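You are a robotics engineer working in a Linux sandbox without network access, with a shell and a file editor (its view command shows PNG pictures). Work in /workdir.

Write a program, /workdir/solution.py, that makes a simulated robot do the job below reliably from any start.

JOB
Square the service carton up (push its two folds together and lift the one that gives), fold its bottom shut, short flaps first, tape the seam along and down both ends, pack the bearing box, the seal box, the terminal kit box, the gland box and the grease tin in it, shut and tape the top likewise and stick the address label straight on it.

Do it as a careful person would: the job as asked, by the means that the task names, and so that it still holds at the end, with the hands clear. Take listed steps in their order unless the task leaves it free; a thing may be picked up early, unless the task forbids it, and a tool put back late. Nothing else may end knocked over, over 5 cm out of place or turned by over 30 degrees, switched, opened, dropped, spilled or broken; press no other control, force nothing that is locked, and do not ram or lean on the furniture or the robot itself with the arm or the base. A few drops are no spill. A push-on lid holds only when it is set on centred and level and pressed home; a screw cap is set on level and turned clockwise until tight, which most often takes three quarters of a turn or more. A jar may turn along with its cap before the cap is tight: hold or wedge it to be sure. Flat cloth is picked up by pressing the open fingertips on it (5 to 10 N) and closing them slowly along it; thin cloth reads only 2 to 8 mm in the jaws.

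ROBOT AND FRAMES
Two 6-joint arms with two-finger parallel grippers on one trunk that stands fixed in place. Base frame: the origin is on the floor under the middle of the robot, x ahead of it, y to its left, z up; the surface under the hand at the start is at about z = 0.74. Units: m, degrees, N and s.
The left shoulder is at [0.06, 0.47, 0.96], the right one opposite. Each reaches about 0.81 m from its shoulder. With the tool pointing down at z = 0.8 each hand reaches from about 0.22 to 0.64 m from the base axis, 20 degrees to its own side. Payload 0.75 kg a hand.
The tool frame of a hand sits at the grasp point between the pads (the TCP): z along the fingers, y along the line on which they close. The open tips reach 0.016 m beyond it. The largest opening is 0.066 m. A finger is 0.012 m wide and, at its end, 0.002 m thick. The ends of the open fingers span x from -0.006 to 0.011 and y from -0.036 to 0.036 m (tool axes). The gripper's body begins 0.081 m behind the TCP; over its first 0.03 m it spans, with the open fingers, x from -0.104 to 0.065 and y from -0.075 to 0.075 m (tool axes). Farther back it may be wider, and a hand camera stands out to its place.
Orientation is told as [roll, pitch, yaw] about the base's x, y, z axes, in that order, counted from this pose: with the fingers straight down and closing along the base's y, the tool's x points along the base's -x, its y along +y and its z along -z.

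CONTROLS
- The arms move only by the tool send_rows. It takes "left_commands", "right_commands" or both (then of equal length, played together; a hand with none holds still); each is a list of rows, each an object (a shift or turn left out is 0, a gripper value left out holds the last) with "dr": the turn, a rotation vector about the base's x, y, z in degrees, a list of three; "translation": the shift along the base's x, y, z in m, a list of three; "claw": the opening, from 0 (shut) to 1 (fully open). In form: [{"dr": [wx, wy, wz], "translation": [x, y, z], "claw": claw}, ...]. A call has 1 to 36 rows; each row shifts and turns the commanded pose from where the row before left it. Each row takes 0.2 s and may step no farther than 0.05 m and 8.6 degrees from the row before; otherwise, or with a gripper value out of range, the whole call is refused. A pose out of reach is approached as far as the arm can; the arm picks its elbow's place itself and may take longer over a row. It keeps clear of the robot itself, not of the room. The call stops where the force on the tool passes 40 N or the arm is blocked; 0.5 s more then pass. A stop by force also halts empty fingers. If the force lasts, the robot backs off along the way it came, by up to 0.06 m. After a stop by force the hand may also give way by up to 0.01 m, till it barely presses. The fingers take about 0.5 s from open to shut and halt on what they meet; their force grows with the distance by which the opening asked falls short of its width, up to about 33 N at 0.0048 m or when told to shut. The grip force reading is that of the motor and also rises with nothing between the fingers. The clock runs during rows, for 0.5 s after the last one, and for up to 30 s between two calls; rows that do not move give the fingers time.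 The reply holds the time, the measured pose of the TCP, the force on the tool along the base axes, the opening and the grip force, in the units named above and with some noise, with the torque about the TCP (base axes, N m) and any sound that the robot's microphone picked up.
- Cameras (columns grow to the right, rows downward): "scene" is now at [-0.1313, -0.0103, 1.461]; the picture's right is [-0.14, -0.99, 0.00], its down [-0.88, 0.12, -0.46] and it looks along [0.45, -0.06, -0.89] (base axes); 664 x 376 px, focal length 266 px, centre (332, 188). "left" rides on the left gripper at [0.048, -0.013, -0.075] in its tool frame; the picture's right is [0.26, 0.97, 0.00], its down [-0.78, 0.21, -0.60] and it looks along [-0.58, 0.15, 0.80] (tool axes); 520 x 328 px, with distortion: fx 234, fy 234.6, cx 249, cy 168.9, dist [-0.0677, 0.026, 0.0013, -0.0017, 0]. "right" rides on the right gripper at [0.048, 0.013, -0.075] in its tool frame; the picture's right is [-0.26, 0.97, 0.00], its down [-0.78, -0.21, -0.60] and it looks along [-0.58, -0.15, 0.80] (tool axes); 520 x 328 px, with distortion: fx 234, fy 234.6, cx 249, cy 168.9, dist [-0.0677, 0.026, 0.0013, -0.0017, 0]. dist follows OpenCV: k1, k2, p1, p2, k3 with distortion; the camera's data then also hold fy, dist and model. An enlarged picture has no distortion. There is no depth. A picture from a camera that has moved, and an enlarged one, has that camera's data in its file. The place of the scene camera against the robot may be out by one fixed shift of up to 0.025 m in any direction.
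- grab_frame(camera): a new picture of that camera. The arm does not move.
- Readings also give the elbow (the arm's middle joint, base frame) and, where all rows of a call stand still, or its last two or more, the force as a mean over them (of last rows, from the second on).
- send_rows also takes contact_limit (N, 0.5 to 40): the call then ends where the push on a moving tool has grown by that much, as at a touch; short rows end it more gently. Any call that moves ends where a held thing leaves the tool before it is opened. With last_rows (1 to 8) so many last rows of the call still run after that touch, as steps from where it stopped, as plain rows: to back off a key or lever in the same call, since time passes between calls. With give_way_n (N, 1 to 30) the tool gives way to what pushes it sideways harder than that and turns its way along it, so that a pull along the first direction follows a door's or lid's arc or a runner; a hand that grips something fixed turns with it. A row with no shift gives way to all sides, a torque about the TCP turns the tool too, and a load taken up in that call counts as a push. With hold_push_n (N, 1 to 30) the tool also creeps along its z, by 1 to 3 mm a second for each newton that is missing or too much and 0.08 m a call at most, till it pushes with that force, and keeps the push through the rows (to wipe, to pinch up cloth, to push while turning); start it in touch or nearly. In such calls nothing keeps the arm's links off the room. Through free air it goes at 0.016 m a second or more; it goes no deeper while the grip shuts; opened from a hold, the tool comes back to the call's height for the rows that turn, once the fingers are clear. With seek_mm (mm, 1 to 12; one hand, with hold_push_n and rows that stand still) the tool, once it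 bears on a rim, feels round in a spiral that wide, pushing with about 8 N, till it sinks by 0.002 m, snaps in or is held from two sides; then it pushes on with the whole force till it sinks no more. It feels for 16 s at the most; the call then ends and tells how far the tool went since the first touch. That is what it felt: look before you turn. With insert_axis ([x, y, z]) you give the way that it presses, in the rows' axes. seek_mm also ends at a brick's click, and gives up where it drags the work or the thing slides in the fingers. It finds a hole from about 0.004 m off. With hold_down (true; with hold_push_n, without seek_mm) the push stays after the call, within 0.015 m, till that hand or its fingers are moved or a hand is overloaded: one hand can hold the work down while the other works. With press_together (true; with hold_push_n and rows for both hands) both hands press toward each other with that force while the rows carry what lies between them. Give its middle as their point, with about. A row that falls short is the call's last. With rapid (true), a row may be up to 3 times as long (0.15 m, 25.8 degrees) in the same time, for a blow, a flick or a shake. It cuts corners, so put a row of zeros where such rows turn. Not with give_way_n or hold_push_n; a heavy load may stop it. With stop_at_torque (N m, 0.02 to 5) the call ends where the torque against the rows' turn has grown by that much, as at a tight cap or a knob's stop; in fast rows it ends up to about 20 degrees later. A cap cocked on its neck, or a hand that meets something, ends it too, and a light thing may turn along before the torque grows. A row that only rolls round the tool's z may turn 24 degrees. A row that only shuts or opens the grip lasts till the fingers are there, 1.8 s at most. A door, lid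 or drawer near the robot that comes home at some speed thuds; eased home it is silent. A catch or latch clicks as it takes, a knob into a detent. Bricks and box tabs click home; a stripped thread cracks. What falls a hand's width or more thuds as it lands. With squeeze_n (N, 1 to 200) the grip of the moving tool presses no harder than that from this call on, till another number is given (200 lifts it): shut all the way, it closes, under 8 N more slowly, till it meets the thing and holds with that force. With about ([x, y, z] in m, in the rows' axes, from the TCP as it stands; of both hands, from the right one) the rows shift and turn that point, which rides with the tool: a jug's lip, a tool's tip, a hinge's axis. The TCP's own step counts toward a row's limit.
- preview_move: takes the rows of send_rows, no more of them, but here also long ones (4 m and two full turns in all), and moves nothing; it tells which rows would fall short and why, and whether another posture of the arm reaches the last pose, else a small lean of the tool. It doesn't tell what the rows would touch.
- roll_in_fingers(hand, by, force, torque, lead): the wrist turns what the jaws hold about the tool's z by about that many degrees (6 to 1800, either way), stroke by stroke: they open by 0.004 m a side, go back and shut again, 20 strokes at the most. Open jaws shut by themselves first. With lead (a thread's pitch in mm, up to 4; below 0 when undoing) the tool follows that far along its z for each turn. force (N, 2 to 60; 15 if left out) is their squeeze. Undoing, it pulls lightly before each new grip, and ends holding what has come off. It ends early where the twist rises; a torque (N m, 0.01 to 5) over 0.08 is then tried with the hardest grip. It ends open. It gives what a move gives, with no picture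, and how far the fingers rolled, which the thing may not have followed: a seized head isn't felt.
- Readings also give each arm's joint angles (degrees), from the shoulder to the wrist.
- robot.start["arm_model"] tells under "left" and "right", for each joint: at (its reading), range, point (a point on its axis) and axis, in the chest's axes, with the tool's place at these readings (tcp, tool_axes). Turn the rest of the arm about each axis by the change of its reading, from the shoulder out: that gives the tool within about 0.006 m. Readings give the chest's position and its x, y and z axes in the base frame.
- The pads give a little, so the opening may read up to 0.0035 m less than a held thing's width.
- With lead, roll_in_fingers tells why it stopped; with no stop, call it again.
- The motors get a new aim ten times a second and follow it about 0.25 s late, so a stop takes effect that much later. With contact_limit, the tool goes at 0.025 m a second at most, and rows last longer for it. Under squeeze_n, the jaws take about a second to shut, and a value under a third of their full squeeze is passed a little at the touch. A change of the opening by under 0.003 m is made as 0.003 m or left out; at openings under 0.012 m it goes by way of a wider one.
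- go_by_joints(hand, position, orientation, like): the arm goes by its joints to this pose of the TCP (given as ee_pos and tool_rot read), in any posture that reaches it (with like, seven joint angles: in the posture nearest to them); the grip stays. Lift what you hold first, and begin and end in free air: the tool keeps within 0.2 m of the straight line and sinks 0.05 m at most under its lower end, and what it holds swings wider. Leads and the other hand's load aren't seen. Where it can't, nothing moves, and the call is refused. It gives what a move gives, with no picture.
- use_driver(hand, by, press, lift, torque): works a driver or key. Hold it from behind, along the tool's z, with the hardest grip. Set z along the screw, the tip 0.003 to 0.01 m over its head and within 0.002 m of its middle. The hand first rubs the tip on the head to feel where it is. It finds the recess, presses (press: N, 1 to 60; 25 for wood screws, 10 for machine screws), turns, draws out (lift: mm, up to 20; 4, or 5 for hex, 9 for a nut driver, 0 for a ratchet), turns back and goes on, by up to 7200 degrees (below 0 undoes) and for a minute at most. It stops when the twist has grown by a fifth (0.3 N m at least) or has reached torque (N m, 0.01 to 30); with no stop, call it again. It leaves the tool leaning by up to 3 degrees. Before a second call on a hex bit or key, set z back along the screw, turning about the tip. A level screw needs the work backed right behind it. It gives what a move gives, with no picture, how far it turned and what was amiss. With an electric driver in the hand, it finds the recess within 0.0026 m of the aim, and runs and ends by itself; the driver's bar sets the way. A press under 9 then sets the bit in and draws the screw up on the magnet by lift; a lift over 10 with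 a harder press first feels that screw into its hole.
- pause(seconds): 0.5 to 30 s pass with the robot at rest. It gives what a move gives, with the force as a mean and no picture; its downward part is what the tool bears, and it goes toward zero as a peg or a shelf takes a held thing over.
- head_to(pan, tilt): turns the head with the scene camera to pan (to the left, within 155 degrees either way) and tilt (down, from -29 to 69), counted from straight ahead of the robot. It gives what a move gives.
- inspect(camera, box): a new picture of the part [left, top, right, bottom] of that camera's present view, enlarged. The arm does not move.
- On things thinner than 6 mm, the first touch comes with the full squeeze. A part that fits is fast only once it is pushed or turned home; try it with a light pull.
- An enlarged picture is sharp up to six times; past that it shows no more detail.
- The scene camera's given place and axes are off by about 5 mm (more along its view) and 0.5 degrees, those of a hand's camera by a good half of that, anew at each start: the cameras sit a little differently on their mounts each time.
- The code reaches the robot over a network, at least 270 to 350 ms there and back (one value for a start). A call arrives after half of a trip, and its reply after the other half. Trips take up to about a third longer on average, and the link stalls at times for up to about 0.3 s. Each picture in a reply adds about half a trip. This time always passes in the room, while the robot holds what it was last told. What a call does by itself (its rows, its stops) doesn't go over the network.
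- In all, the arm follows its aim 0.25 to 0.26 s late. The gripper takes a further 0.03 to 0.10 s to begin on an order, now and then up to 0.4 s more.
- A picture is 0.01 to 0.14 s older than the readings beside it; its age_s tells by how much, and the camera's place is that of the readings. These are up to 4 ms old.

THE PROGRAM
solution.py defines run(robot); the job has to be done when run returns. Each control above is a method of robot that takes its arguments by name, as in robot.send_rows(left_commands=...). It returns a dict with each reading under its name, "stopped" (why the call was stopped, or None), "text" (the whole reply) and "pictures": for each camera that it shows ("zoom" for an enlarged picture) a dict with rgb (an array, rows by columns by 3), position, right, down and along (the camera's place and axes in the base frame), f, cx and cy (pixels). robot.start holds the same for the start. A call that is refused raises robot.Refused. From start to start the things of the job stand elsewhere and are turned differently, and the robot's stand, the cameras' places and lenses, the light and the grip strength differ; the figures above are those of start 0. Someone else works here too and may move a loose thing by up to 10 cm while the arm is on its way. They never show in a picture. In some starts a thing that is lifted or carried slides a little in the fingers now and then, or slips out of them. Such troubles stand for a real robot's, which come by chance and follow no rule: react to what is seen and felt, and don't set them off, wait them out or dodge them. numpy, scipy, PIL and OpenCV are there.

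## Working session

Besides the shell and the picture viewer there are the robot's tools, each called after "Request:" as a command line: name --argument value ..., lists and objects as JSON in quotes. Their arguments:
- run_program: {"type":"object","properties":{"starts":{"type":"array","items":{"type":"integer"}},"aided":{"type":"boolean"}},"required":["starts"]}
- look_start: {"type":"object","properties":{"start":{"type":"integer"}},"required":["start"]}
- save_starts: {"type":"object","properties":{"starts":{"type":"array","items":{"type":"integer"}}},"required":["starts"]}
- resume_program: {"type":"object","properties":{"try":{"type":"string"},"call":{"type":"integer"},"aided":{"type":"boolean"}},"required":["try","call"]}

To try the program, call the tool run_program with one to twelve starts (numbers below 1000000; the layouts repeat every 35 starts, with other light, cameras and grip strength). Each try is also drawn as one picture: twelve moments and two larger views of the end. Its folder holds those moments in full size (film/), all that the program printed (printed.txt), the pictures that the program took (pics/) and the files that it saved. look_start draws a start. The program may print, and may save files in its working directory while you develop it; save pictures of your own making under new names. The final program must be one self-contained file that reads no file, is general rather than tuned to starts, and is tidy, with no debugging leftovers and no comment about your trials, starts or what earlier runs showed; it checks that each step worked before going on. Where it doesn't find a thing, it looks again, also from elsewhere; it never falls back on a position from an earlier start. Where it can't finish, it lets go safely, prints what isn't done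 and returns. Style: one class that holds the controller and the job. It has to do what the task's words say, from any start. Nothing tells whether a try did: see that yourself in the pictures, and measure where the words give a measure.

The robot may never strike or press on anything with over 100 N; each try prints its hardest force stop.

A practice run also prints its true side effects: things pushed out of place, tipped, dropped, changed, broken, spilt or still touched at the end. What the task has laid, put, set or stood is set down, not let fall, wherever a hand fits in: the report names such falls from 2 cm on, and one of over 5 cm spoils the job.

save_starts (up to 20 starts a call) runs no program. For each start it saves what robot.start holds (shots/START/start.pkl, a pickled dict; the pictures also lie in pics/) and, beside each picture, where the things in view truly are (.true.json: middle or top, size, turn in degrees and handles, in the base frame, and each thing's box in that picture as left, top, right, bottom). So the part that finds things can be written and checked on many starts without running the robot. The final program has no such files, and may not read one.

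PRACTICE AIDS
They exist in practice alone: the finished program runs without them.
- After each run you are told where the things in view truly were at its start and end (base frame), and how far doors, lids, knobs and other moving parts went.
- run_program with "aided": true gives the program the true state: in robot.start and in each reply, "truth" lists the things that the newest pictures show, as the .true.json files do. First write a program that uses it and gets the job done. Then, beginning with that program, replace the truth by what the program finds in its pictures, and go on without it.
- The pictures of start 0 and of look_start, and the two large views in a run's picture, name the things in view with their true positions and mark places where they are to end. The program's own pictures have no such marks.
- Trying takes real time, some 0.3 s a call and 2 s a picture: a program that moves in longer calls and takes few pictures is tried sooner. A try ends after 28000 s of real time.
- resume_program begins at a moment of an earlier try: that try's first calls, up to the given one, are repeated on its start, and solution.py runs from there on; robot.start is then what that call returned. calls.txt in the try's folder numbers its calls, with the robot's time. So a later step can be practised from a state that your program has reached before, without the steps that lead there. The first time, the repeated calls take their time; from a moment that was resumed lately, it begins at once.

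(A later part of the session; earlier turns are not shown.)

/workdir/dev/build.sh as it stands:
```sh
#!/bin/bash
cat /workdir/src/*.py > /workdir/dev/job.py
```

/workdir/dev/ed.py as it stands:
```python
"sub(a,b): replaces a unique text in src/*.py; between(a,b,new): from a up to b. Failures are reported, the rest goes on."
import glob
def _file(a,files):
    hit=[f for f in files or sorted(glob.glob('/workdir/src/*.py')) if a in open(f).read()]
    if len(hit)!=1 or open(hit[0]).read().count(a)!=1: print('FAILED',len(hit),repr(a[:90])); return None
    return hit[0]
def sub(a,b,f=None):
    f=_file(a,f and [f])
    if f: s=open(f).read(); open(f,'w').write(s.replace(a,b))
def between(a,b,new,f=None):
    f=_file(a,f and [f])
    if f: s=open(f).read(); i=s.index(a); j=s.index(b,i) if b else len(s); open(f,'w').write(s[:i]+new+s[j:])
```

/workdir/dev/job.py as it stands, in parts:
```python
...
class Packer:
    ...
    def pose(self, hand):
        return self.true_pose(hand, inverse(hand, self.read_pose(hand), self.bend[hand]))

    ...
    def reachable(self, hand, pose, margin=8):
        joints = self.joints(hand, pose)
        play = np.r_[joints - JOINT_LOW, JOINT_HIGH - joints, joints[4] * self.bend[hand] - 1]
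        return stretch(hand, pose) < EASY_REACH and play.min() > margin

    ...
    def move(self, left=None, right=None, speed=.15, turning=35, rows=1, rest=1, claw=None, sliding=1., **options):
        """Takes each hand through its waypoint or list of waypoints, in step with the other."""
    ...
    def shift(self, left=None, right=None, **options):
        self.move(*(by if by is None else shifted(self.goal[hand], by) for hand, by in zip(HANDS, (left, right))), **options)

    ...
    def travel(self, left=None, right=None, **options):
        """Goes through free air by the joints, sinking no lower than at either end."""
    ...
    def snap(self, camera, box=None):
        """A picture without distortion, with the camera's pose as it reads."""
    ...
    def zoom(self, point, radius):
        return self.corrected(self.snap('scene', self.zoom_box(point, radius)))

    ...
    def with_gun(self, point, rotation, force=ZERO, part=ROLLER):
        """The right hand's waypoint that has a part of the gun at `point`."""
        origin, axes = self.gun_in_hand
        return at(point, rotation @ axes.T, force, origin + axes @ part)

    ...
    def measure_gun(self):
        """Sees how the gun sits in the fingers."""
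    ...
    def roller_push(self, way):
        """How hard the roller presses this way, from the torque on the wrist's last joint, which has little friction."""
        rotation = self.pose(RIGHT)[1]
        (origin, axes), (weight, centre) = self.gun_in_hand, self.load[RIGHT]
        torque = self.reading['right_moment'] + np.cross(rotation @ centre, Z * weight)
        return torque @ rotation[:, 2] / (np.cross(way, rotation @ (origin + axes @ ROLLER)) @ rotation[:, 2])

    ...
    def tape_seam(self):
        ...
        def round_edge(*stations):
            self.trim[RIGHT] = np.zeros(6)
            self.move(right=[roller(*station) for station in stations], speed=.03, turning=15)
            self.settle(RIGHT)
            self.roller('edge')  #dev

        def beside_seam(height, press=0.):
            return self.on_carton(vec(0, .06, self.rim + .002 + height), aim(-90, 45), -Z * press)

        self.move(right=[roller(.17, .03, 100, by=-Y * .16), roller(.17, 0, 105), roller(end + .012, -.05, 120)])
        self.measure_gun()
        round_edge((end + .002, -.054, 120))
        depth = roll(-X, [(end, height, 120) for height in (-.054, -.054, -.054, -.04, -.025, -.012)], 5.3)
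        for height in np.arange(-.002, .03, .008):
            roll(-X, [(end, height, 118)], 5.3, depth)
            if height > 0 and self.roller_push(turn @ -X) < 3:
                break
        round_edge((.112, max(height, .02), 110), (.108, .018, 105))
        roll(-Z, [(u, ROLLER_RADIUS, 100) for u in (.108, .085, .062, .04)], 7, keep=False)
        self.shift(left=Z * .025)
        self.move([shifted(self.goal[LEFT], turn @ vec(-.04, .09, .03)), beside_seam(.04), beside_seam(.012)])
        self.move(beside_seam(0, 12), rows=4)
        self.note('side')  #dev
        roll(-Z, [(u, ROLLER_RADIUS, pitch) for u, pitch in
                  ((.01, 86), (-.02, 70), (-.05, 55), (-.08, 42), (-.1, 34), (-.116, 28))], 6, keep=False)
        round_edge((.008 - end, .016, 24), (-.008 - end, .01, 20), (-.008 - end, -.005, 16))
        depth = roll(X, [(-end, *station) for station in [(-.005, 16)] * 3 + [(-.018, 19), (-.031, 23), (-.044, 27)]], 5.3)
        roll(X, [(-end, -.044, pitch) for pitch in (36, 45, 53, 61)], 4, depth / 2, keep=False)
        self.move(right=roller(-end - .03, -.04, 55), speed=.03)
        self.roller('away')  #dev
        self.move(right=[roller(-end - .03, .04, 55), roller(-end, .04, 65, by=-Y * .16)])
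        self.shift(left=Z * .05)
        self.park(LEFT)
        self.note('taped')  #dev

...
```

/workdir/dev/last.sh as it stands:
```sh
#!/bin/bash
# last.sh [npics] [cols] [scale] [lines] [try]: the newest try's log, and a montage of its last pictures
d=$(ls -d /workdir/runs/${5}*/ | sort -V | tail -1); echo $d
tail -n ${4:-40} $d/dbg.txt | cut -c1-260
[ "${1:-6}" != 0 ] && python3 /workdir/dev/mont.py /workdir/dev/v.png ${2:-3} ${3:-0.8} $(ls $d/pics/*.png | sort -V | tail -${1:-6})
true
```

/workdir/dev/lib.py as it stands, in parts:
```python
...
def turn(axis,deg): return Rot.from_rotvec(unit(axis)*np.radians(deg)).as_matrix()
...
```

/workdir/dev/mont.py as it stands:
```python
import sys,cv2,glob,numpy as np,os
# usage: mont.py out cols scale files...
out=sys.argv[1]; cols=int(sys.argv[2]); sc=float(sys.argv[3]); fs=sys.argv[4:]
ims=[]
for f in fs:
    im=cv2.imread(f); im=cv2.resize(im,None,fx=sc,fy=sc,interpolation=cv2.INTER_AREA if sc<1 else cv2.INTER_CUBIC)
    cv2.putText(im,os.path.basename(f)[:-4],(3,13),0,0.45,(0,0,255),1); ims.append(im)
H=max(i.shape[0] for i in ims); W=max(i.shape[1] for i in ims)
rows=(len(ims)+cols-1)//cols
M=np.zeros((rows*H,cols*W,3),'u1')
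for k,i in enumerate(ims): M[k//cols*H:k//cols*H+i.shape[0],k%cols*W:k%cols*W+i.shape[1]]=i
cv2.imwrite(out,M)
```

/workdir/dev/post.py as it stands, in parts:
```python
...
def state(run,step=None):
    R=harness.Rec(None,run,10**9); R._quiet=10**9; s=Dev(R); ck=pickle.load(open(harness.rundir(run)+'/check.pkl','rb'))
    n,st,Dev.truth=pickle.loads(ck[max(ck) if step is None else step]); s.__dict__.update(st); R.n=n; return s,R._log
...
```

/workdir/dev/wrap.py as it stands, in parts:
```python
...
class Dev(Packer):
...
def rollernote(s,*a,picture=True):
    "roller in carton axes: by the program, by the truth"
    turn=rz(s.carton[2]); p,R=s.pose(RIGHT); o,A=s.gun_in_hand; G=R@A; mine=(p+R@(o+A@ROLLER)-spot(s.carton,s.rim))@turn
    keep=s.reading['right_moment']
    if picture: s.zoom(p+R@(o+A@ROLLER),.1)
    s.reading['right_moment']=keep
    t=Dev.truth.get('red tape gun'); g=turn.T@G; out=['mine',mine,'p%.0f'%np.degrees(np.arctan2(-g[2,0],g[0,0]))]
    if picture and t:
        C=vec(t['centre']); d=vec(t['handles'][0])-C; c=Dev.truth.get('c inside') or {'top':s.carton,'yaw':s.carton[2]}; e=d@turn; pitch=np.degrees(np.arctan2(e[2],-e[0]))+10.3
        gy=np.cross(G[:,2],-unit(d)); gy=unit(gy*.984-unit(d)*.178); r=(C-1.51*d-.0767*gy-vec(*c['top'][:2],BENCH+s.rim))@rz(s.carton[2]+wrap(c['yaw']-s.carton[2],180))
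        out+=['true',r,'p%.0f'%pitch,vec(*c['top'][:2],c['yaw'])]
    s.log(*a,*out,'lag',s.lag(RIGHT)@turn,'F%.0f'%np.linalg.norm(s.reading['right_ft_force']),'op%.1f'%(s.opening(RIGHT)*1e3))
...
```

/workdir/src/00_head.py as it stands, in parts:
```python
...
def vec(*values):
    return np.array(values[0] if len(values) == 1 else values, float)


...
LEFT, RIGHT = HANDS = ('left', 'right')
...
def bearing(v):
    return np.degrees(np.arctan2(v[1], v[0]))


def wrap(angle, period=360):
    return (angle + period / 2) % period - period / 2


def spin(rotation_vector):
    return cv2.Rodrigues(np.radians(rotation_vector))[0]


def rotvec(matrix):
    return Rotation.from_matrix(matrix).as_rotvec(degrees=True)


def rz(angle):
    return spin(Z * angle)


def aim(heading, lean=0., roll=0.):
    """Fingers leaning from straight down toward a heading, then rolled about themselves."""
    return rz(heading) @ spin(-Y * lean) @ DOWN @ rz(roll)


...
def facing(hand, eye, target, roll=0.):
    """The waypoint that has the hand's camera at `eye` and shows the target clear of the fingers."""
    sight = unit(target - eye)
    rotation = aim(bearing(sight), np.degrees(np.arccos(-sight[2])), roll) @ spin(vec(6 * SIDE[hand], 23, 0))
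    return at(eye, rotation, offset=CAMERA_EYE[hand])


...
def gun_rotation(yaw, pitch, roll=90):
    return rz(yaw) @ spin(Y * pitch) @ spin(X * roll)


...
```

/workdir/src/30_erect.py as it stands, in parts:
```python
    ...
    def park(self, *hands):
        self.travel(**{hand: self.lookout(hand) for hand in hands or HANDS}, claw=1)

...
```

View /workdir/dev/v.png

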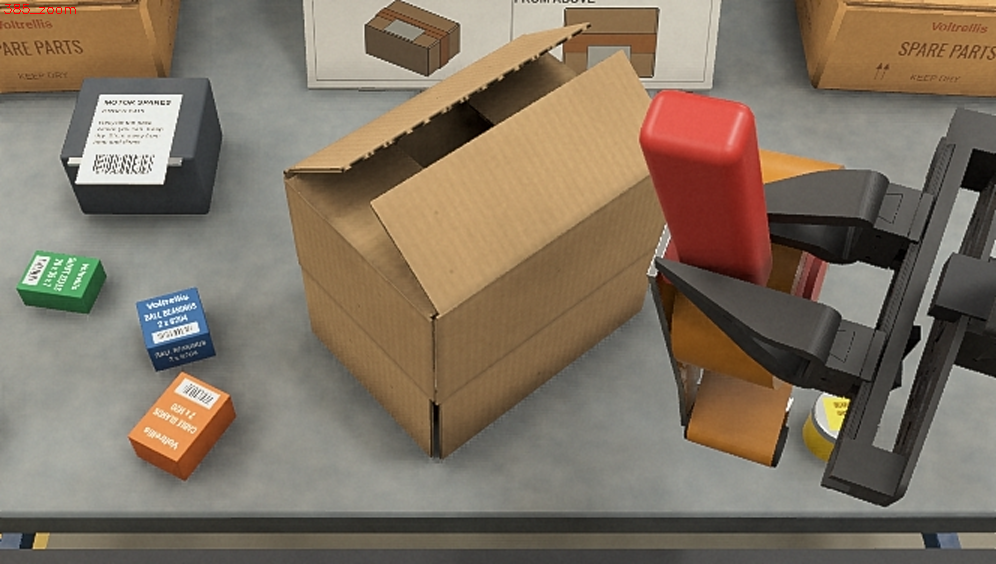

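```bash
cd /workdir; sed -i "/self.log('flipped'/d" src/30_erect.py; cat > dev/x2.py <<'E'

def tape_test(self):
    self.shift(left=Z*.06); self.park(LEFT)
    P=vec(.36,0,1.04)
    self.move(right=[self.with_gun(vec(.43,-.3,1.04),gun_rotation(-25,75)),self.with_gun(P,gun_rotation(-25,75))],rest=3)
    t=rz(-25)
    for d in (vec(0,.14,.0),vec(0,.13,.05),vec(-.05,.11,.06)):
        for roll in (0,90,-90,180):
            w=facing(LEFT,P+t@(d+Y*.029),P+t@Y*.029,roll)
            if self.reachable(LEFT,w,3): self.travel(left=w,rest=3); self.snap(LEFT); self.snap(LEFT,[150,40,390,192]); break
    self.park(LEFT); self.measure_gun()
    for yaw,pitch in((-25,75),(0,75),(0,40),(-60,75),(-80,75)):
        try: self.move(right=self.with_gun(P,gun_rotation(yaw,pitch)),rest=3)
        except Trouble: continue
        self.zoom(P,.05)
Dev.tape_seam=tape_test
E
python3 dev/go.py 072 7 225 -x dev/x2.py -l 8
```

```text
resume 072_start21 225
```

Request:
resume_program --try "071_start21" --call 225

```text
start 21: the program ran to its end; ended at 509 s after 37 calls; force stops 0; side effects: sp gun is still touched; picture: runs/077_start21/film.png
truly, at the start (base frame, m): service carton middle [0.44, 0.035, 0.742], turned -90.0 degrees; bearing box middle [0.418, 0.226, 0.757], turned -71.0 degrees; service carton inside top [0.395, 0.035, 0.828], turned -90.0 degrees; seal box middle [0.474, 0.336, 0.752], turned 170.0 degrees; terminal kit box middle [0.316, 0.41, 0.758], turned 76.0 degrees; gland box middle [0.322, 0.205, 0.756], turned 61.0 degrees; grease tin middle [0.32, -0.32, 0.758], turned -90.0 degrees; address label middle [0.59, 0.28, 0.815], turned -90.0 degrees; service carton front bottom flap middle [0.346, 0.035, 0.742], turned to 0.0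 degrees (shut 90.0, open 0.0); service carton left bottom flap middle [0.35, 0.07, 0.749], turned to 0.0 degrees (shut 90.0, open 0.0); service carton back bottom flap middle [0.346, -0.135, 0.752], turned to 0.0 degrees (shut 90.0, open 0.0); service carton left wall middle [0.44, 0.07, 0.749], turned to 2.0 degrees (shut 90.0, open 0.0); service carton back wall middle [0.44, -0.135, 0.752], turned to 178.0 degrees (shut 90.0, open 0.0); label feeder middle [0.616, 0.28, 0.777], turned -90.0 degrees; service carton left top flap middle [0.53, 0.07, 0.749], turned to 0.0 degrees (shut 90.0, open 0.0); service carton front top flap middle [0.534, 0.035, 0.742], turned to 0.0 degrees (shut 90.0, open 0.0)
truly, at the end (base frame, m): service carton middle [0.358, -0.126, 0.876], turned -25.0 degrees; bearing box middle [0.418, 0.226, 0.757], turned -71.0 degrees; seal box middle [0.474, 0.336, 0.752], turned 170.0 degrees; terminal kit box middle [0.316, 0.41, 0.758], turned 76.0 degrees; gland box middle [0.322, 0.206, 0.756], turned 61.0 degrees; grease tin middle [0.32, -0.32, 0.758], turned -90.0 degrees; address label middle [0.59, 0.28, 0.815], turned -90.0 degrees; red tape gun middle [0.366, -0.014, 1.196], turned -65.0 degrees; service carton back bottom flap middle [0.423, -0.003, 0.953], turned to 53.4 degrees (shut 90.0, open 0.0); service carton front bottom flap middle [0.373, -0.094, 0.953], turned to 53.4 degrees (shut 90.0, open 0.0); service carton left bottom flap middle [0.326, -0.016, 0.921], turned to 92.5 degrees (shut 90.0, open 0.0); service carton right bottom flap middle [0.47, -0.081, 0.921], turned to 92.4 degrees (shut 90.0, open 0.0); service carton left wall middle [0.288, 0.004, 0.876], turned to 87.7 degrees (shut 90.0, open 0.0);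 service carton back wall middle [0.438, 0.028, 0.876], turned to 92.3 degrees (shut 90.0, open 0.0); service carton left top flap middle [0.288, 0.004, 0.787], turned to 0.0 degrees (shut 90.0, open 0.0); service carton back top flap middle [0.438, 0.028, 0.783], turned to 1.2 degrees (shut 90.0, open 0.0)
truly, parts that move: service carton front bottom flap turns from 90 (shut) to 0 (open) degrees: 0 at the start, 0 to 90.3 on the way, 53.4 at the end; service carton left bottom flap turns from 90 (shut) to 0 (open) degrees: 0 at the start, 0 to 92.5 on the way, 92.5 at the end; service carton back bottom flap turns from 90 (shut) to 0 (open) degrees: 0 at the start, 0 to 90.3 on the way, 53.4 at the end; service carton left wall turns from 90 (shut) to 0 (open) degrees: 2 at the start, 2 to 87.7 on the way, 87.7 at the end; service carton back wall turns from 90 (shut) to 0 (open) degrees: 178 at the start, 92.3 to 178 on the way, 92.3 at the end; service carton left top flap turns from 90 (shut) to 0 (open) degrees: 0 at the start, 0 to 0 on the way, 0 at the end; service carton front top flap turns from 90 (shut) to 0 (open) degrees: 0 at the start, 0 to 1.1 on the way, 0.4 at the end; service carton right bottom flap turns from 90 (shut) to 0 (open) degrees: 92.5 at the start, 92.4 to 92.5 on the way, 92.4 at the end
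```

```bash
cd /workdir; dev/last.sh 12 4 .75 6
```

```text
/workdir/runs/077_start21/
[231] tape gun [613m -412m 10.2] 912m | [464m -386m 769m 10 0]
[235] gun gripped 27m | lag 3 0 1; -1 1 -0; | [396m -45m 921m -26 90] bb=90 bt=2 fb=90 lb=92 rb=92 rw=88
[238] tape gun [1m -1m 1m -199m 2.1 -86m] 641m | [464m -386m 769m 10 0]
[238] STEP 8 tape the bottom t 467.6
[252] tape gun [2m -0m -3m 1050m -1.6 184m] 614m | [464m -386m 769m 10 0]
[262] END t 508.6
```

View /workdir/dev/v.png

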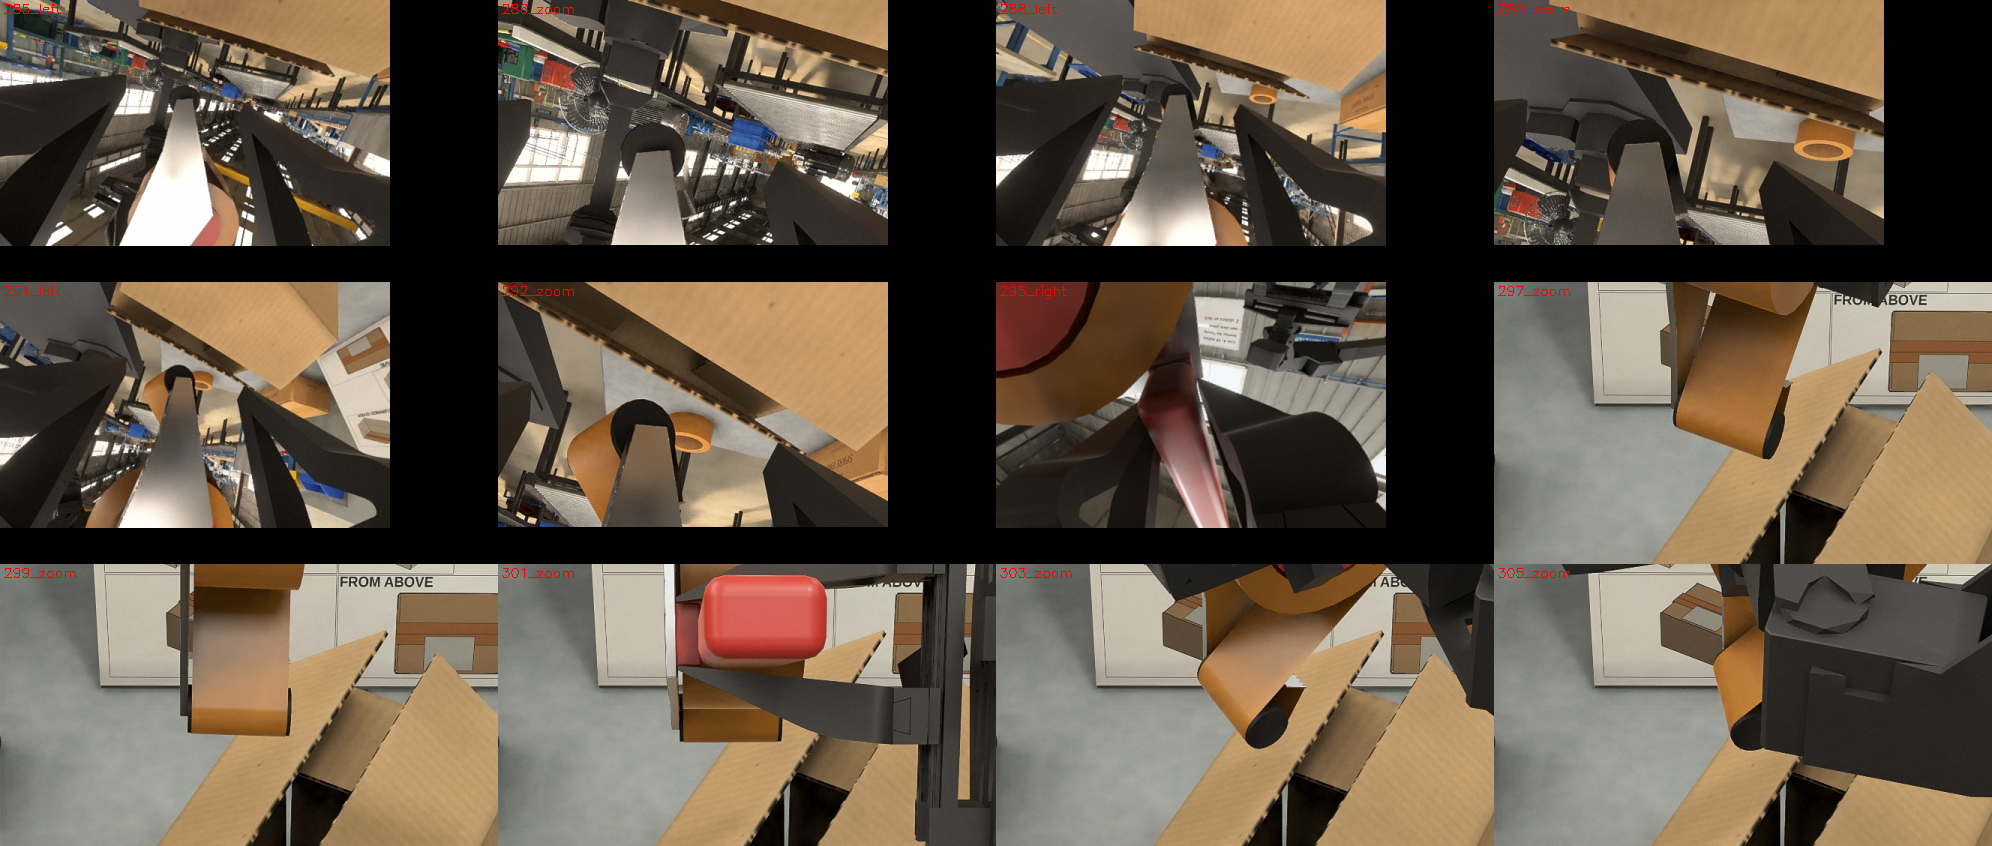

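```bash
cd /workdir; cat > dev/t_axis.py <<'E'
import sys; sys.path.insert(0,'/workdir/dev')
from post import *
from scipy.optimize import least_squares
def true_gun(t,G0):
    C=vec(t['centre']); d=vec(t['handles'][0])-C
    def f(r):
        G=spin(r)@G0
        return np.r_[(G@vec(-.094,-.017,0)-d)/.0005,wrap(bearing(G[:,0])-t['yaw'])/(.3+.3/max(.02,np.hypot(*G[:2,0]))*.1),(np.degrees(np.arccos(G[2,2]))-t['tilt'])/.3,r/vec(8,8,8)]
    G=spin(least_squares(f,np.zeros(3)).x)@G0; return C+G@vec(.142,-.051,0),G
if __name__=='__main__':
  for run in sys.argv[1:]:
    run,a,b=run.split(':'); s,L=state(run,8); heard=''
    for n in range(int(a),int(b)):
        k,kw,r=L[n]; s.reading.update(r); heard+=r.get('heard') or ''
        if k=='send_rows': M=(s.pose(RIGHT)[1].T@r['right_moment'])[2]
        T={t['name']:t for t in r.get('truth') or []}
        if k!='inspect' or 'red tape gun' not in T: continue
        p,R=s.pose(RIGHT); P,G=true_gun(T['red tape gun'],R@aim(180)); turn=rz(-25.5); g=turn.T@G
        print(run,n,((P-vec(.395,-.047,.927))@turn*1e3).round(),'pitch %.0f'%np.degrees(np.arctan2(-g[2,0],g[0,0])),'axis az %.1f el %.1f'%(np.degrees(g[0,2]),np.degrees(g[2,2])),'inhand',rotvec(aim(180).T@R.T@G).round(1),'M %.2f'%M,heard); heard=''
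E
python3 dev/t_axis.py 072:244:310 073:243:263 074:246:280 075:243:260 076:243:282
```

```text
072 249 [139.  11. -60.] pitch 117 axis az -0.5 el -1.1 inhand [-0.   3.7  2.5] M -0.72 
072 252 [139.  11. -43.] pitch 116 axis az -0.3 el -1.1 inhand [0.4 3.8 2.7] M -0.75 rip
072 255 [140.   7. -30.] pitch 115 axis az 0.8 el -1.1 inhand [-0.4  3.5  3.4] M -0.76 rip
072 257 [140.   8. -18.] pitch 114 axis az -0.2 el -1.0 inhand [0.3 3.8 3.6] M -0.72 rip
072 260 [133.   8.   6.] pitch 113 axis az 0.4 el -2.1 inhand [-0.7  3.8  3. ] M -0.55 rip
072 263 [113.  10.  13.] pitch 114 axis az 0.7 el -1.0 inhand [0.1 3.8 1.5] M 0.00 
072 266 [126.   7.  18.] pitch 103 axis az -0.1 el -1.1 inhand [-0.9  3.7  1.6] M -0.06 
072 269 [118.   4.  13.] pitch 101 axis az -0.4 el -0.8 inhand [-1.1  3.4  0.2] M 0.22 
072 271 [87.  7. 13.] pitch 101 axis az -2.9 el -0.1 inhand [ 1.7  3.3 -0.2] M 0.26 rip
072 274 [60.  6. 13.] pitch 101 axis az -2.8 el 0.3 inhand [ 1.6  2.9 -0.3] M 0.33 rip
072 277 [36.  3. 12.] pitch 101 axis az 0.2 el -0.1 inhand [-1.5  2.7 -0.1] M 0.37 rip
072 281 [34.  6. 13.] pitch 101 axis az -1.8 el 0.3 inhand [ 0.6  2.7 -0.4] M 0.46 
072 283 [ 9.  3. 12.] pitch 88 axis az -1.1 el -0.0 inhand [0.5 2.6 0.1] M 0.02 rip
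072 285 [-20.   2.  12.] pitch 73 axis az -0.5 el 0.0 inhand [-0.3  2.4 -0.2] M -0.20 rip, rip
072 287 [-47.   1.  12.] pitch 58 axis az -0.6 el -0.0 inhand [0.  2.3 0.2] M -0.35 rip
072 289 [-75.  -0.  12.] pitch 46 axis az -1.4 el 0.0 inhand [0.7 1.7 0.5] M -0.44 rip
072 292 [-103.    2.   14.] pitch 37 axis az -0.5 el 0.0 inhand [-0.   1.8  0.9] M -0.33 rip, rip
072 294 [-132.    1.   -1.] pitch 37 axis az -0.5 el 0.0 inhand [0.4 2.1 0.4] M 0.18 
072 298 [-145.    6.   -2.] pitch 32 axis az -0.7 el -2.0 inhand [ 0.5  2.  -0.1] M 0.26 
072 301 [-131.    2.   -7.] pitch 36 axis az -2.8 el -2.0 inhand [ 0.8  1.4 -2.6] M 0.69 rip
072 304 [-131.    2.  -23.] pitch 37 axis az -2.4 el -2.1 inhand [ 0.4  1.7 -3.4] M 0.79 
072 306 [-132.    2.  -40.] pitch 37 axis az -2.4 el -2.1 inhand [ 0.4  1.5 -3.6] M 0.73 
072 309 [-132.    1.  -57.] pitch 37 axis az -3.0 el -2.0 inhand [ 0.7  1.4 -3.6] M 0.74 
073 244 [140.  21. -56.] pitch 118 axis az 2.6 el -6.9 inhand [0.1 7.  0.1] M -0.29 
073 247 [142.  18. -70.] pitch 112 axis az 5.4 el -6.1 inhand [-0.2  5.7  6.9] M -0.87 
073 250 [141.  15. -73.] pitch 108 axis az 5.3 el -4.8 inhand [ 0.7  4.2 10.5] M -0.79 
073 253 [141.  10. -68.] pitch 104 axis az 7.1 el -3.7 inhand [-0.7  2.9 13.9] M -1.02 
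073 256 [142.   8. -54.] pitch 103 axis az 9.2 el -3.9 inhand [-2.2  2.4 14.3] M -0.96 
073 259 [142.   8. -39.] pitch 103 axis az 9.2 el -3.9 inhand [-2.3  2.4 14.4] M -1.11 rip
073 262 [141.   7. -22.] pitch 100 axis az 7.6 el -3.1 inhand [-0.9  2.5 14.2] M -0.80 rip
074 255 [51.  6. 13.] pitch 100 axis az 1.0 el -1.2 inhand [2.  4.4 0. ] M 0.09 ripriprip
074 261 [ 53. -96.  44.] pitch 99 axis az 5.1 el -1.9 inhand [-1.9  4.2  0.2] M 0.10 
074 278 [139.   5. -17.] pitch 127 axis az 2.6 el -2.9 inhand [-0.2  4.6  0.9] M -0.47 snap
075 245 [140.  14. -60.] pitch 108 axis az -0.1 el -3.0 inhand [-0.9  4.3  1.1] M -0.43 
075 248 [140.  15. -60.] pitch 108 axis az -1.7 el -2.8 inhand [0.7 4.6 1.4] M -0.62 
075 250 [141.  14. -61.] pitch 107 axis az -1.1 el -2.9 inhand [0.2 4.4 1.9] M -0.66 
075 253 [138.  14. -45.] pitch 107 axis az -1.1 el -2.9 inhand [0.2 4.5 1.1] M -0.69 
075 256 [139.  14. -28.] pitch 106 axis az -0.8 el -3.1 inhand [0.1 4.4 1.6] M -0.63 
075 259 [140.  13. -20.] pitch 106 axis az -0.8 el -3.1 inhand [-0.2  4.5  2.1] M -0.62 rip
076 244 [139.  -5. -52.] pitch 119 axis az 2.2 el -0.9 inhand [-0.6  2.   0.4] M -0.44 
076 247 [140.  -6. -59.] pitch 116 axis az 4.7 el -1.1 inhand [-1.4  1.3  5.4] M -0.87 
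076 250 [139. -10. -61.] pitch 116 axis az 5.3 el -0.7 inhand [-1.9  0.8  5.6] M -0.98 
076 252 [139.  -9. -61.] pitch 116 axis az 4.4 el 0.0 inhand [-0.7  0.6  5.7] M -0.80 
076 255 [140. -14. -48.] pitch 114 axis az 6.2 el 1.1 inhand [-2.  -0.9  6.8] M -0.77 
076 258 [140. -23. -32.] pitch 114 axis az 8.9 el 2.1 inhand [-3.6 -3.1  6.9] M -0.92 
076 261 [141. -26. -19.] pitch 114 axis az 10.0 el 2.9 inhand [-4.1 -4.2  7.6] M -0.70 
076 264 [139. -28.  -4.] pitch 113 axis az 9.5 el 3.1 inhand [-4.1 -4.3  6.8] M -0.68 
076 267 [ 92. -26.  30.] pitch 122 axis az 11.3 el 2.0 inhand [-3.7 -3.9  1.5] M -0.03 
076 271 [106. -25.  20.] pitch 105 axis az 5.9 el 5.0 inhand [-2.1 -3.9  1.3] M -0.06 
076 274 [106. -27.  13.] pitch 101 axis az 5.1 el 6.2 inhand [-2.3 -4.3 -0. ] M 0.43 
076 277 [ 81. -32.  15.] pitch 102 axis az 5.4 el 7.9 inhand [-2.1 -6.2 -0.9] M 0.43 
076 279 [ 58. -39.  15.] pitch 102 axis az 5.2 el 9.9 inhand [-1.6 -7.6 -1. ] M 0.34 
076 281 [ 36. -43.  15.] pitch 101 axis az 4.8 el 11.8 inhand [-0.8 -9.5 -1. ] M 0.29 
```

```bash
cd /workdir
cat > /tmp/e.py <<'E'
from ed import *
sub("(-.054, -.054, -.054, -.04, -.025, -.012)], 5.3)","(-.052, -.052, -.052, -.04, -.025, -.012)], 4.2)")
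sub("roll(-X, [(end, height, 118)], 5.3, depth)","roll(-X, [(end, height, 118)], 4.2, depth, keep=False)")
sub("self.roller_push(turn @ -X) < 3:","self.roller_push(turn @ -X) < 2.5:")
sub("(-.044, 27)]], 5.3)","(-.044, 27)]], 4.2)")
sub("        self.measure_gun()\n        round_edge((end + .002, -.054, 120))","        round_edge((end + .006, -.052, 120))")
sub("(.108, .085, .062, .04)], 7,","(.108, .085, .062, .04)], 6,")
E
PYTHONPATH=dev python3 /tmp/e.py; sed -i 's/    if picture: s.zoom(p+R@(o+A@ROLLER),.1)/    if picture: s.snap(RIGHT); s.zoom(p+R@(o+A@vec(-.08,.02,.029)),.14)/' dev/wrap.py; python3 dev/go.py 072 7 225
```

```text
resume 072_start21 225
```

Request:
resume_program --try "071_start21" --call 225 --aided true

```text
start 21: the program ran to its end; ended at 667 s after 153 calls; force stops 0; side effects: none; picture: runs/078_start21/film.png
truly, at the start (base frame, m): service carton middle [0.44, 0.035, 0.742], turned -90.0 degrees; bearing box middle [0.418, 0.226, 0.757], turned -71.0 degrees; service carton inside top [0.395, 0.035, 0.828], turned -90.0 degrees; seal box middle [0.474, 0.336, 0.752], turned 170.0 degrees; terminal kit box middle [0.316, 0.41, 0.758], turned 76.0 degrees; gland box middle [0.322, 0.205, 0.756], turned 61.0 degrees; grease tin middle [0.32, -0.32, 0.758], turned -90.0 degrees; address label middle [0.59, 0.28, 0.815], turned -90.0 degrees; service carton front bottom flap middle [0.346, 0.035, 0.742], turned to 0.0 degrees (shut 90.0, open 0.0); service carton left bottom flap middle [0.35, 0.07, 0.749], turned to 0.0 degrees (shut 90.0, open 0.0); service carton back bottom flap middle [0.346, -0.135, 0.752], turned to 0.0 degrees (shut 90.0, open 0.0); service carton left wall middle [0.44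, 0.07, 0.749], turned to 2.0 degrees (shut 90.0, open 0.0); service carton back wall middle [0.44, -0.135, 0.752], turned to 178.0 degrees (shut 90.0, open 0.0); label feeder middle [0.616, 0.28, 0.777], turned -90.0 degrees; service carton left top flap middle [0.53, 0.07, 0.749], turned to 0.0 degrees (shut 90.0, open 0.0); service carton front top flap middle [0.534, 0.035, 0.742], turned to 0.0 degrees (shut 90.0, open 0.0)
truly, at the end (base frame, m): service carton middle [0.362, -0.125, 0.876], turned -25.0 degrees; bearing box middle [0.418, 0.226, 0.757], turned -71.0 degrees; service carton inside top [0.398, -0.046, 0.921], turned -25.0 degrees; seal box middle [0.474, 0.336, 0.752], turned 170.0 degrees; terminal kit box middle [0.316, 0.41, 0.758], turned 76.0 degrees; gland box middle [0.322, 0.206, 0.756], turned 61.0 degrees; grease tin middle [0.32, -0.32, 0.758], turned -90.0 degrees; address label middle [0.59, 0.28, 0.815], turned -90.0 degrees; service carton left bottom flap middle [0.329, -0.015, 0.921], turned to 92.4 degrees (shut 90.0, open 0.0); red tape gun middle [0.457, -0.396, 0.769], turned 10.0 degrees; service carton back bottom flap middle [0.422, -0.009, 0.927], turned to 90.3 degrees (shut 90.0, open 0.0); service carton left wall middle [0.291, 0.004, 0.876], turned to 87.9 degrees (shut 90.0, open 0.0); service carton back wall middle [0.441, 0.03, 0.876], turned to 92.1 degrees (shut 90.0, open 0.0); parcel tape roll middle [0.45, -0.615, 0.764], turned -90.0 degrees; service carton front bottom flap middle [0.38, -0.086, 0.927], turned to 90.2 degrees (shut 90.0, open 0.0); service carton left top flap middle [0.291, 0.004, 0.787], turned to 0.0 degrees (shut 90.0, open 0.0)
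truly, parts that move: service carton front bottom flap turns from 90 (shut) to 0 (open) degrees: 0 at the start, 0 to 90.3 on the way, 90.2 at the end; service carton left bottom flap turns from 90 (shut) to 0 (open) degrees: 0 at the start, 0 to 92.5 on the way, 92.4 at the end; service carton back bottom flap turns from 90 (shut) to 0 (open) degrees: 0 at the start, 0 to 90.3 on the way, 90.3 at the end; service carton left wall turns from 90 (shut) to 0 (open) degrees: 2 at the start, 2 to 87.9 on the way, 87.9 at the end; service carton back wall turns from 90 (shut) to 0 (open) degrees: 178 at the start, 92.1 to 178 on the way, 92.1 at the end; service carton left top flap turns from 90 (shut) to 0 (open) degrees: 0 at the start, 0 to 0 on the way, 0 at the end; service carton front top flap turns from 90 (shut) to 0 (open) degrees: 0 at the start, 0 to 1.5 on the way, 1.1 at the end; service carton right bottom flap turns from 90 (shut) to 0 (open) degrees: 92.5 at the start, 92.4 to 92.5 on the way, 92.4 at the end
```

```bash
cd /workdir; dev/last.sh 1 1 1.2 58 | sed 's/ \[39[0-9]m -4[0-9]m -2.\]//' | awk '/heard/{printf " %s",$3; next}{printf "\n%s",$0}'
```

```text
/workdir/runs/078_start21/
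[229] tape gun [610m -413m 9.6] 670m 949m | [464m -386m 769m 10 0]
[231] tape gun [613m -411m 10.2] 912m | [464m -386m 769m 10 0]
[236] gun gripped 27m | lag 3 0 1; -1 1 -0; | [395m -46m 921m -26 90] bb=90 bt=2 fb=90 lb=92 rb=92 rw=88
[239] tape gun [3m -0m -3m 943m -2.3 311m] 590m | [441m -383m 969m -19 92]
[239] STEP 8 tape the bottom t 469.1
[245] edge mine [143m 0m -47m] p120 true [141m 8m -44m] p120 lag [-1m 0m -2m] F1 op21.8 rip
[249] roll 0 3.3 mine [137m -0m -48m] p120 true [138m 10m -48m] p119 lag [-2m 1m -2m] F11 op21.9
[253] roll 2m 4.5 mine [136m 1m -49m] p121 true [139m 9m -50m] p119 lag [-4m 0m 0m] F9 op22.1
[256] roll 1m 4.2 mine [136m 1m -49m] p121 true [139m 9m -50m] p119 lag [-3m -0m -0m] F4 op22.1
[260] roll 1m 4.1 mine [135m 0m -39m] p120 true [139m 9m -39m] p118 lag [-1m -0m 1m] F16 op22.1 rip
[264] roll 2m 4.8 mine [135m 1m -25m] p120 true [140m 9m -27m] p117 lag [-0m -1m 1m] F23 op22.1 rip
[268] roll -0m 4.9 mine [134m -0m -8m] p120 true [141m 7m -10m] p117 lag [1m 0m -1m] F23 op22.1 rip
[272] roll -2m 1.9 mine [128m 2m 10m] p120 true [132m 10m 7m] p118 lag [4m -2m -6m] F21 op22.1
[276] roll -2m 619m mine [112m -0m 25m] p122 true [115m 8m 25m] p120 lag [17m -3m -9m] F19 op22.1
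[281] edge mine [106m 1m 20m] p106 true [109m 8m 19m] p104 lag [0m -1m 1m] F6 op21.9
[285] roll 0 5.2 mine [107m -0m 11m] p101 true [105m 4m 14m] p101 lag [-1m 1m 4m] F6 op21.8 rip
[288] roll 0 3.6 mine [88m -2m 10m] p100 true [84m -1m 14m] p101 lag [-3m 1m 4m] F12 op21.8 rip
[291] roll 0 4.1 mine [65m -2m 10m] p100 true [62m -0m 14m] p101 lag [-3m 0m 4m] F12 op21.8 rip
[294] roll 0 3.5 mine [43m -0m 10m] p100 true [40m 0m 14m] p101 lag [-4m -0m 4m] F11 op21.8 rip
[298] side | lag 1 2 -6; -2 1 4; | [395m -46m 921m -26 90] bb=90 bt=2 fb=90 lb=92 rb=92 rw=88 rip
[301] roll 0 3.8 mine [14m -1m 11m] p86 true [10m -2m 14m] p86 lag [-3m -1m 4m] F11 op21.8 rip,
[304] roll 0 11.1 mine [-17m -3m 11m] p70 true [-21m -4m 12m] p71 lag [-2m 1m 3m] F8 op21.8 rip
[308] roll 0 7.2 mine [-46m -2m 10m] p54 true [-47m -7m 14m] p53 lag [-2m -0m 5m] F9 op21.8 rip
[311] roll 0 7.5 mine [-76m -3m 8m] p41 true [-76m -8m 14m] p39 lag [-2m -0m 8m] F7 op21.9 rip
[314] roll 0 7 mine [-96m -3m 7m] p34 true [-95m -9m 14m] p31 lag [-3m -0m 8m] F8 op21.9 rip
[318] roll 0 6 mine [-114m -3m 6m] p28 true [-111m -10m 14m] p25 lag [-3m 0m 8m] F8 op22.1
[323] edge mine [-144m 1m -2m] p15 true [-146m -7m -1m] p15 lag [1m -0m 1m] F1 op21.8 rip rip
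[327] roll 0 -757m mine [-125m -2m 6m] p14 true [-127m -8m 6m] p14 lag [-8m -1m -2m] F15 op21.8
[331] roll 12m -84m mine [-124m 1m 7m] p14 true [-127m -6m 5m] p14 lag [4m 1m -3m] F8 op21.8
[335] roll 20m -448m mine [-124m 3m 8m] p13 true [-129m -7m 7m] p14 lag [11m 3m -3m] F7 op21.8
[339] roll 20m -8.1 mine [-125m 8m 4m] p13 true [-127m -6m 8m] p12 lag [18m 1m -2m] F9 op21.8
[343] roll 20m -9.6 mine [-126m 12m -1m] p15 true [-127m -5m 6m] p13 lag [23m -0m -4m] F11 op21.9
[347] roll 20m -11.9 mine [-129m 13m -10m] p16 true [-128m -5m 6m] p12 lag [32m 2m -1m] F14 op22.6
[351] roll 10m -7.5 mine [-133m 14m -13m] p26 true [-128m -4m 5m] p20 lag [29m 0m -3m] F14 op22.7 snap
[355] roll 10m 2.1 mine [-113m 2m -61m] p43 true [-136m -26m -64m] p47 lag [-7m -8m 23m] F3 op22.7
[359] roll 10m 2.3 mine [-116m -2m -52m] p50 true [-137m -32m -52m] p54 lag [-2m -1m 15m] F18 op22.7
[363] roll 10m 2.3 mine [-118m -1m -46m] p59 true [-141m -31m -44m] p63 lag [-1m -1m 7m] F16 op22.7
[366] away mine [-161m -2m -46m] p55 true [-184m -29m -46m] p59 lag [-4m -0m 9m] F10 op22.7
[370] taped | lag -1 3 -3; -6 -0 6; | [398m -46m 921m -25 90] bb=90 fb=90 ft=1 lb=92 rb=92 rw=88
[370] STEP 9 put the tape gun back t 639.6
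[378] END t 667
```

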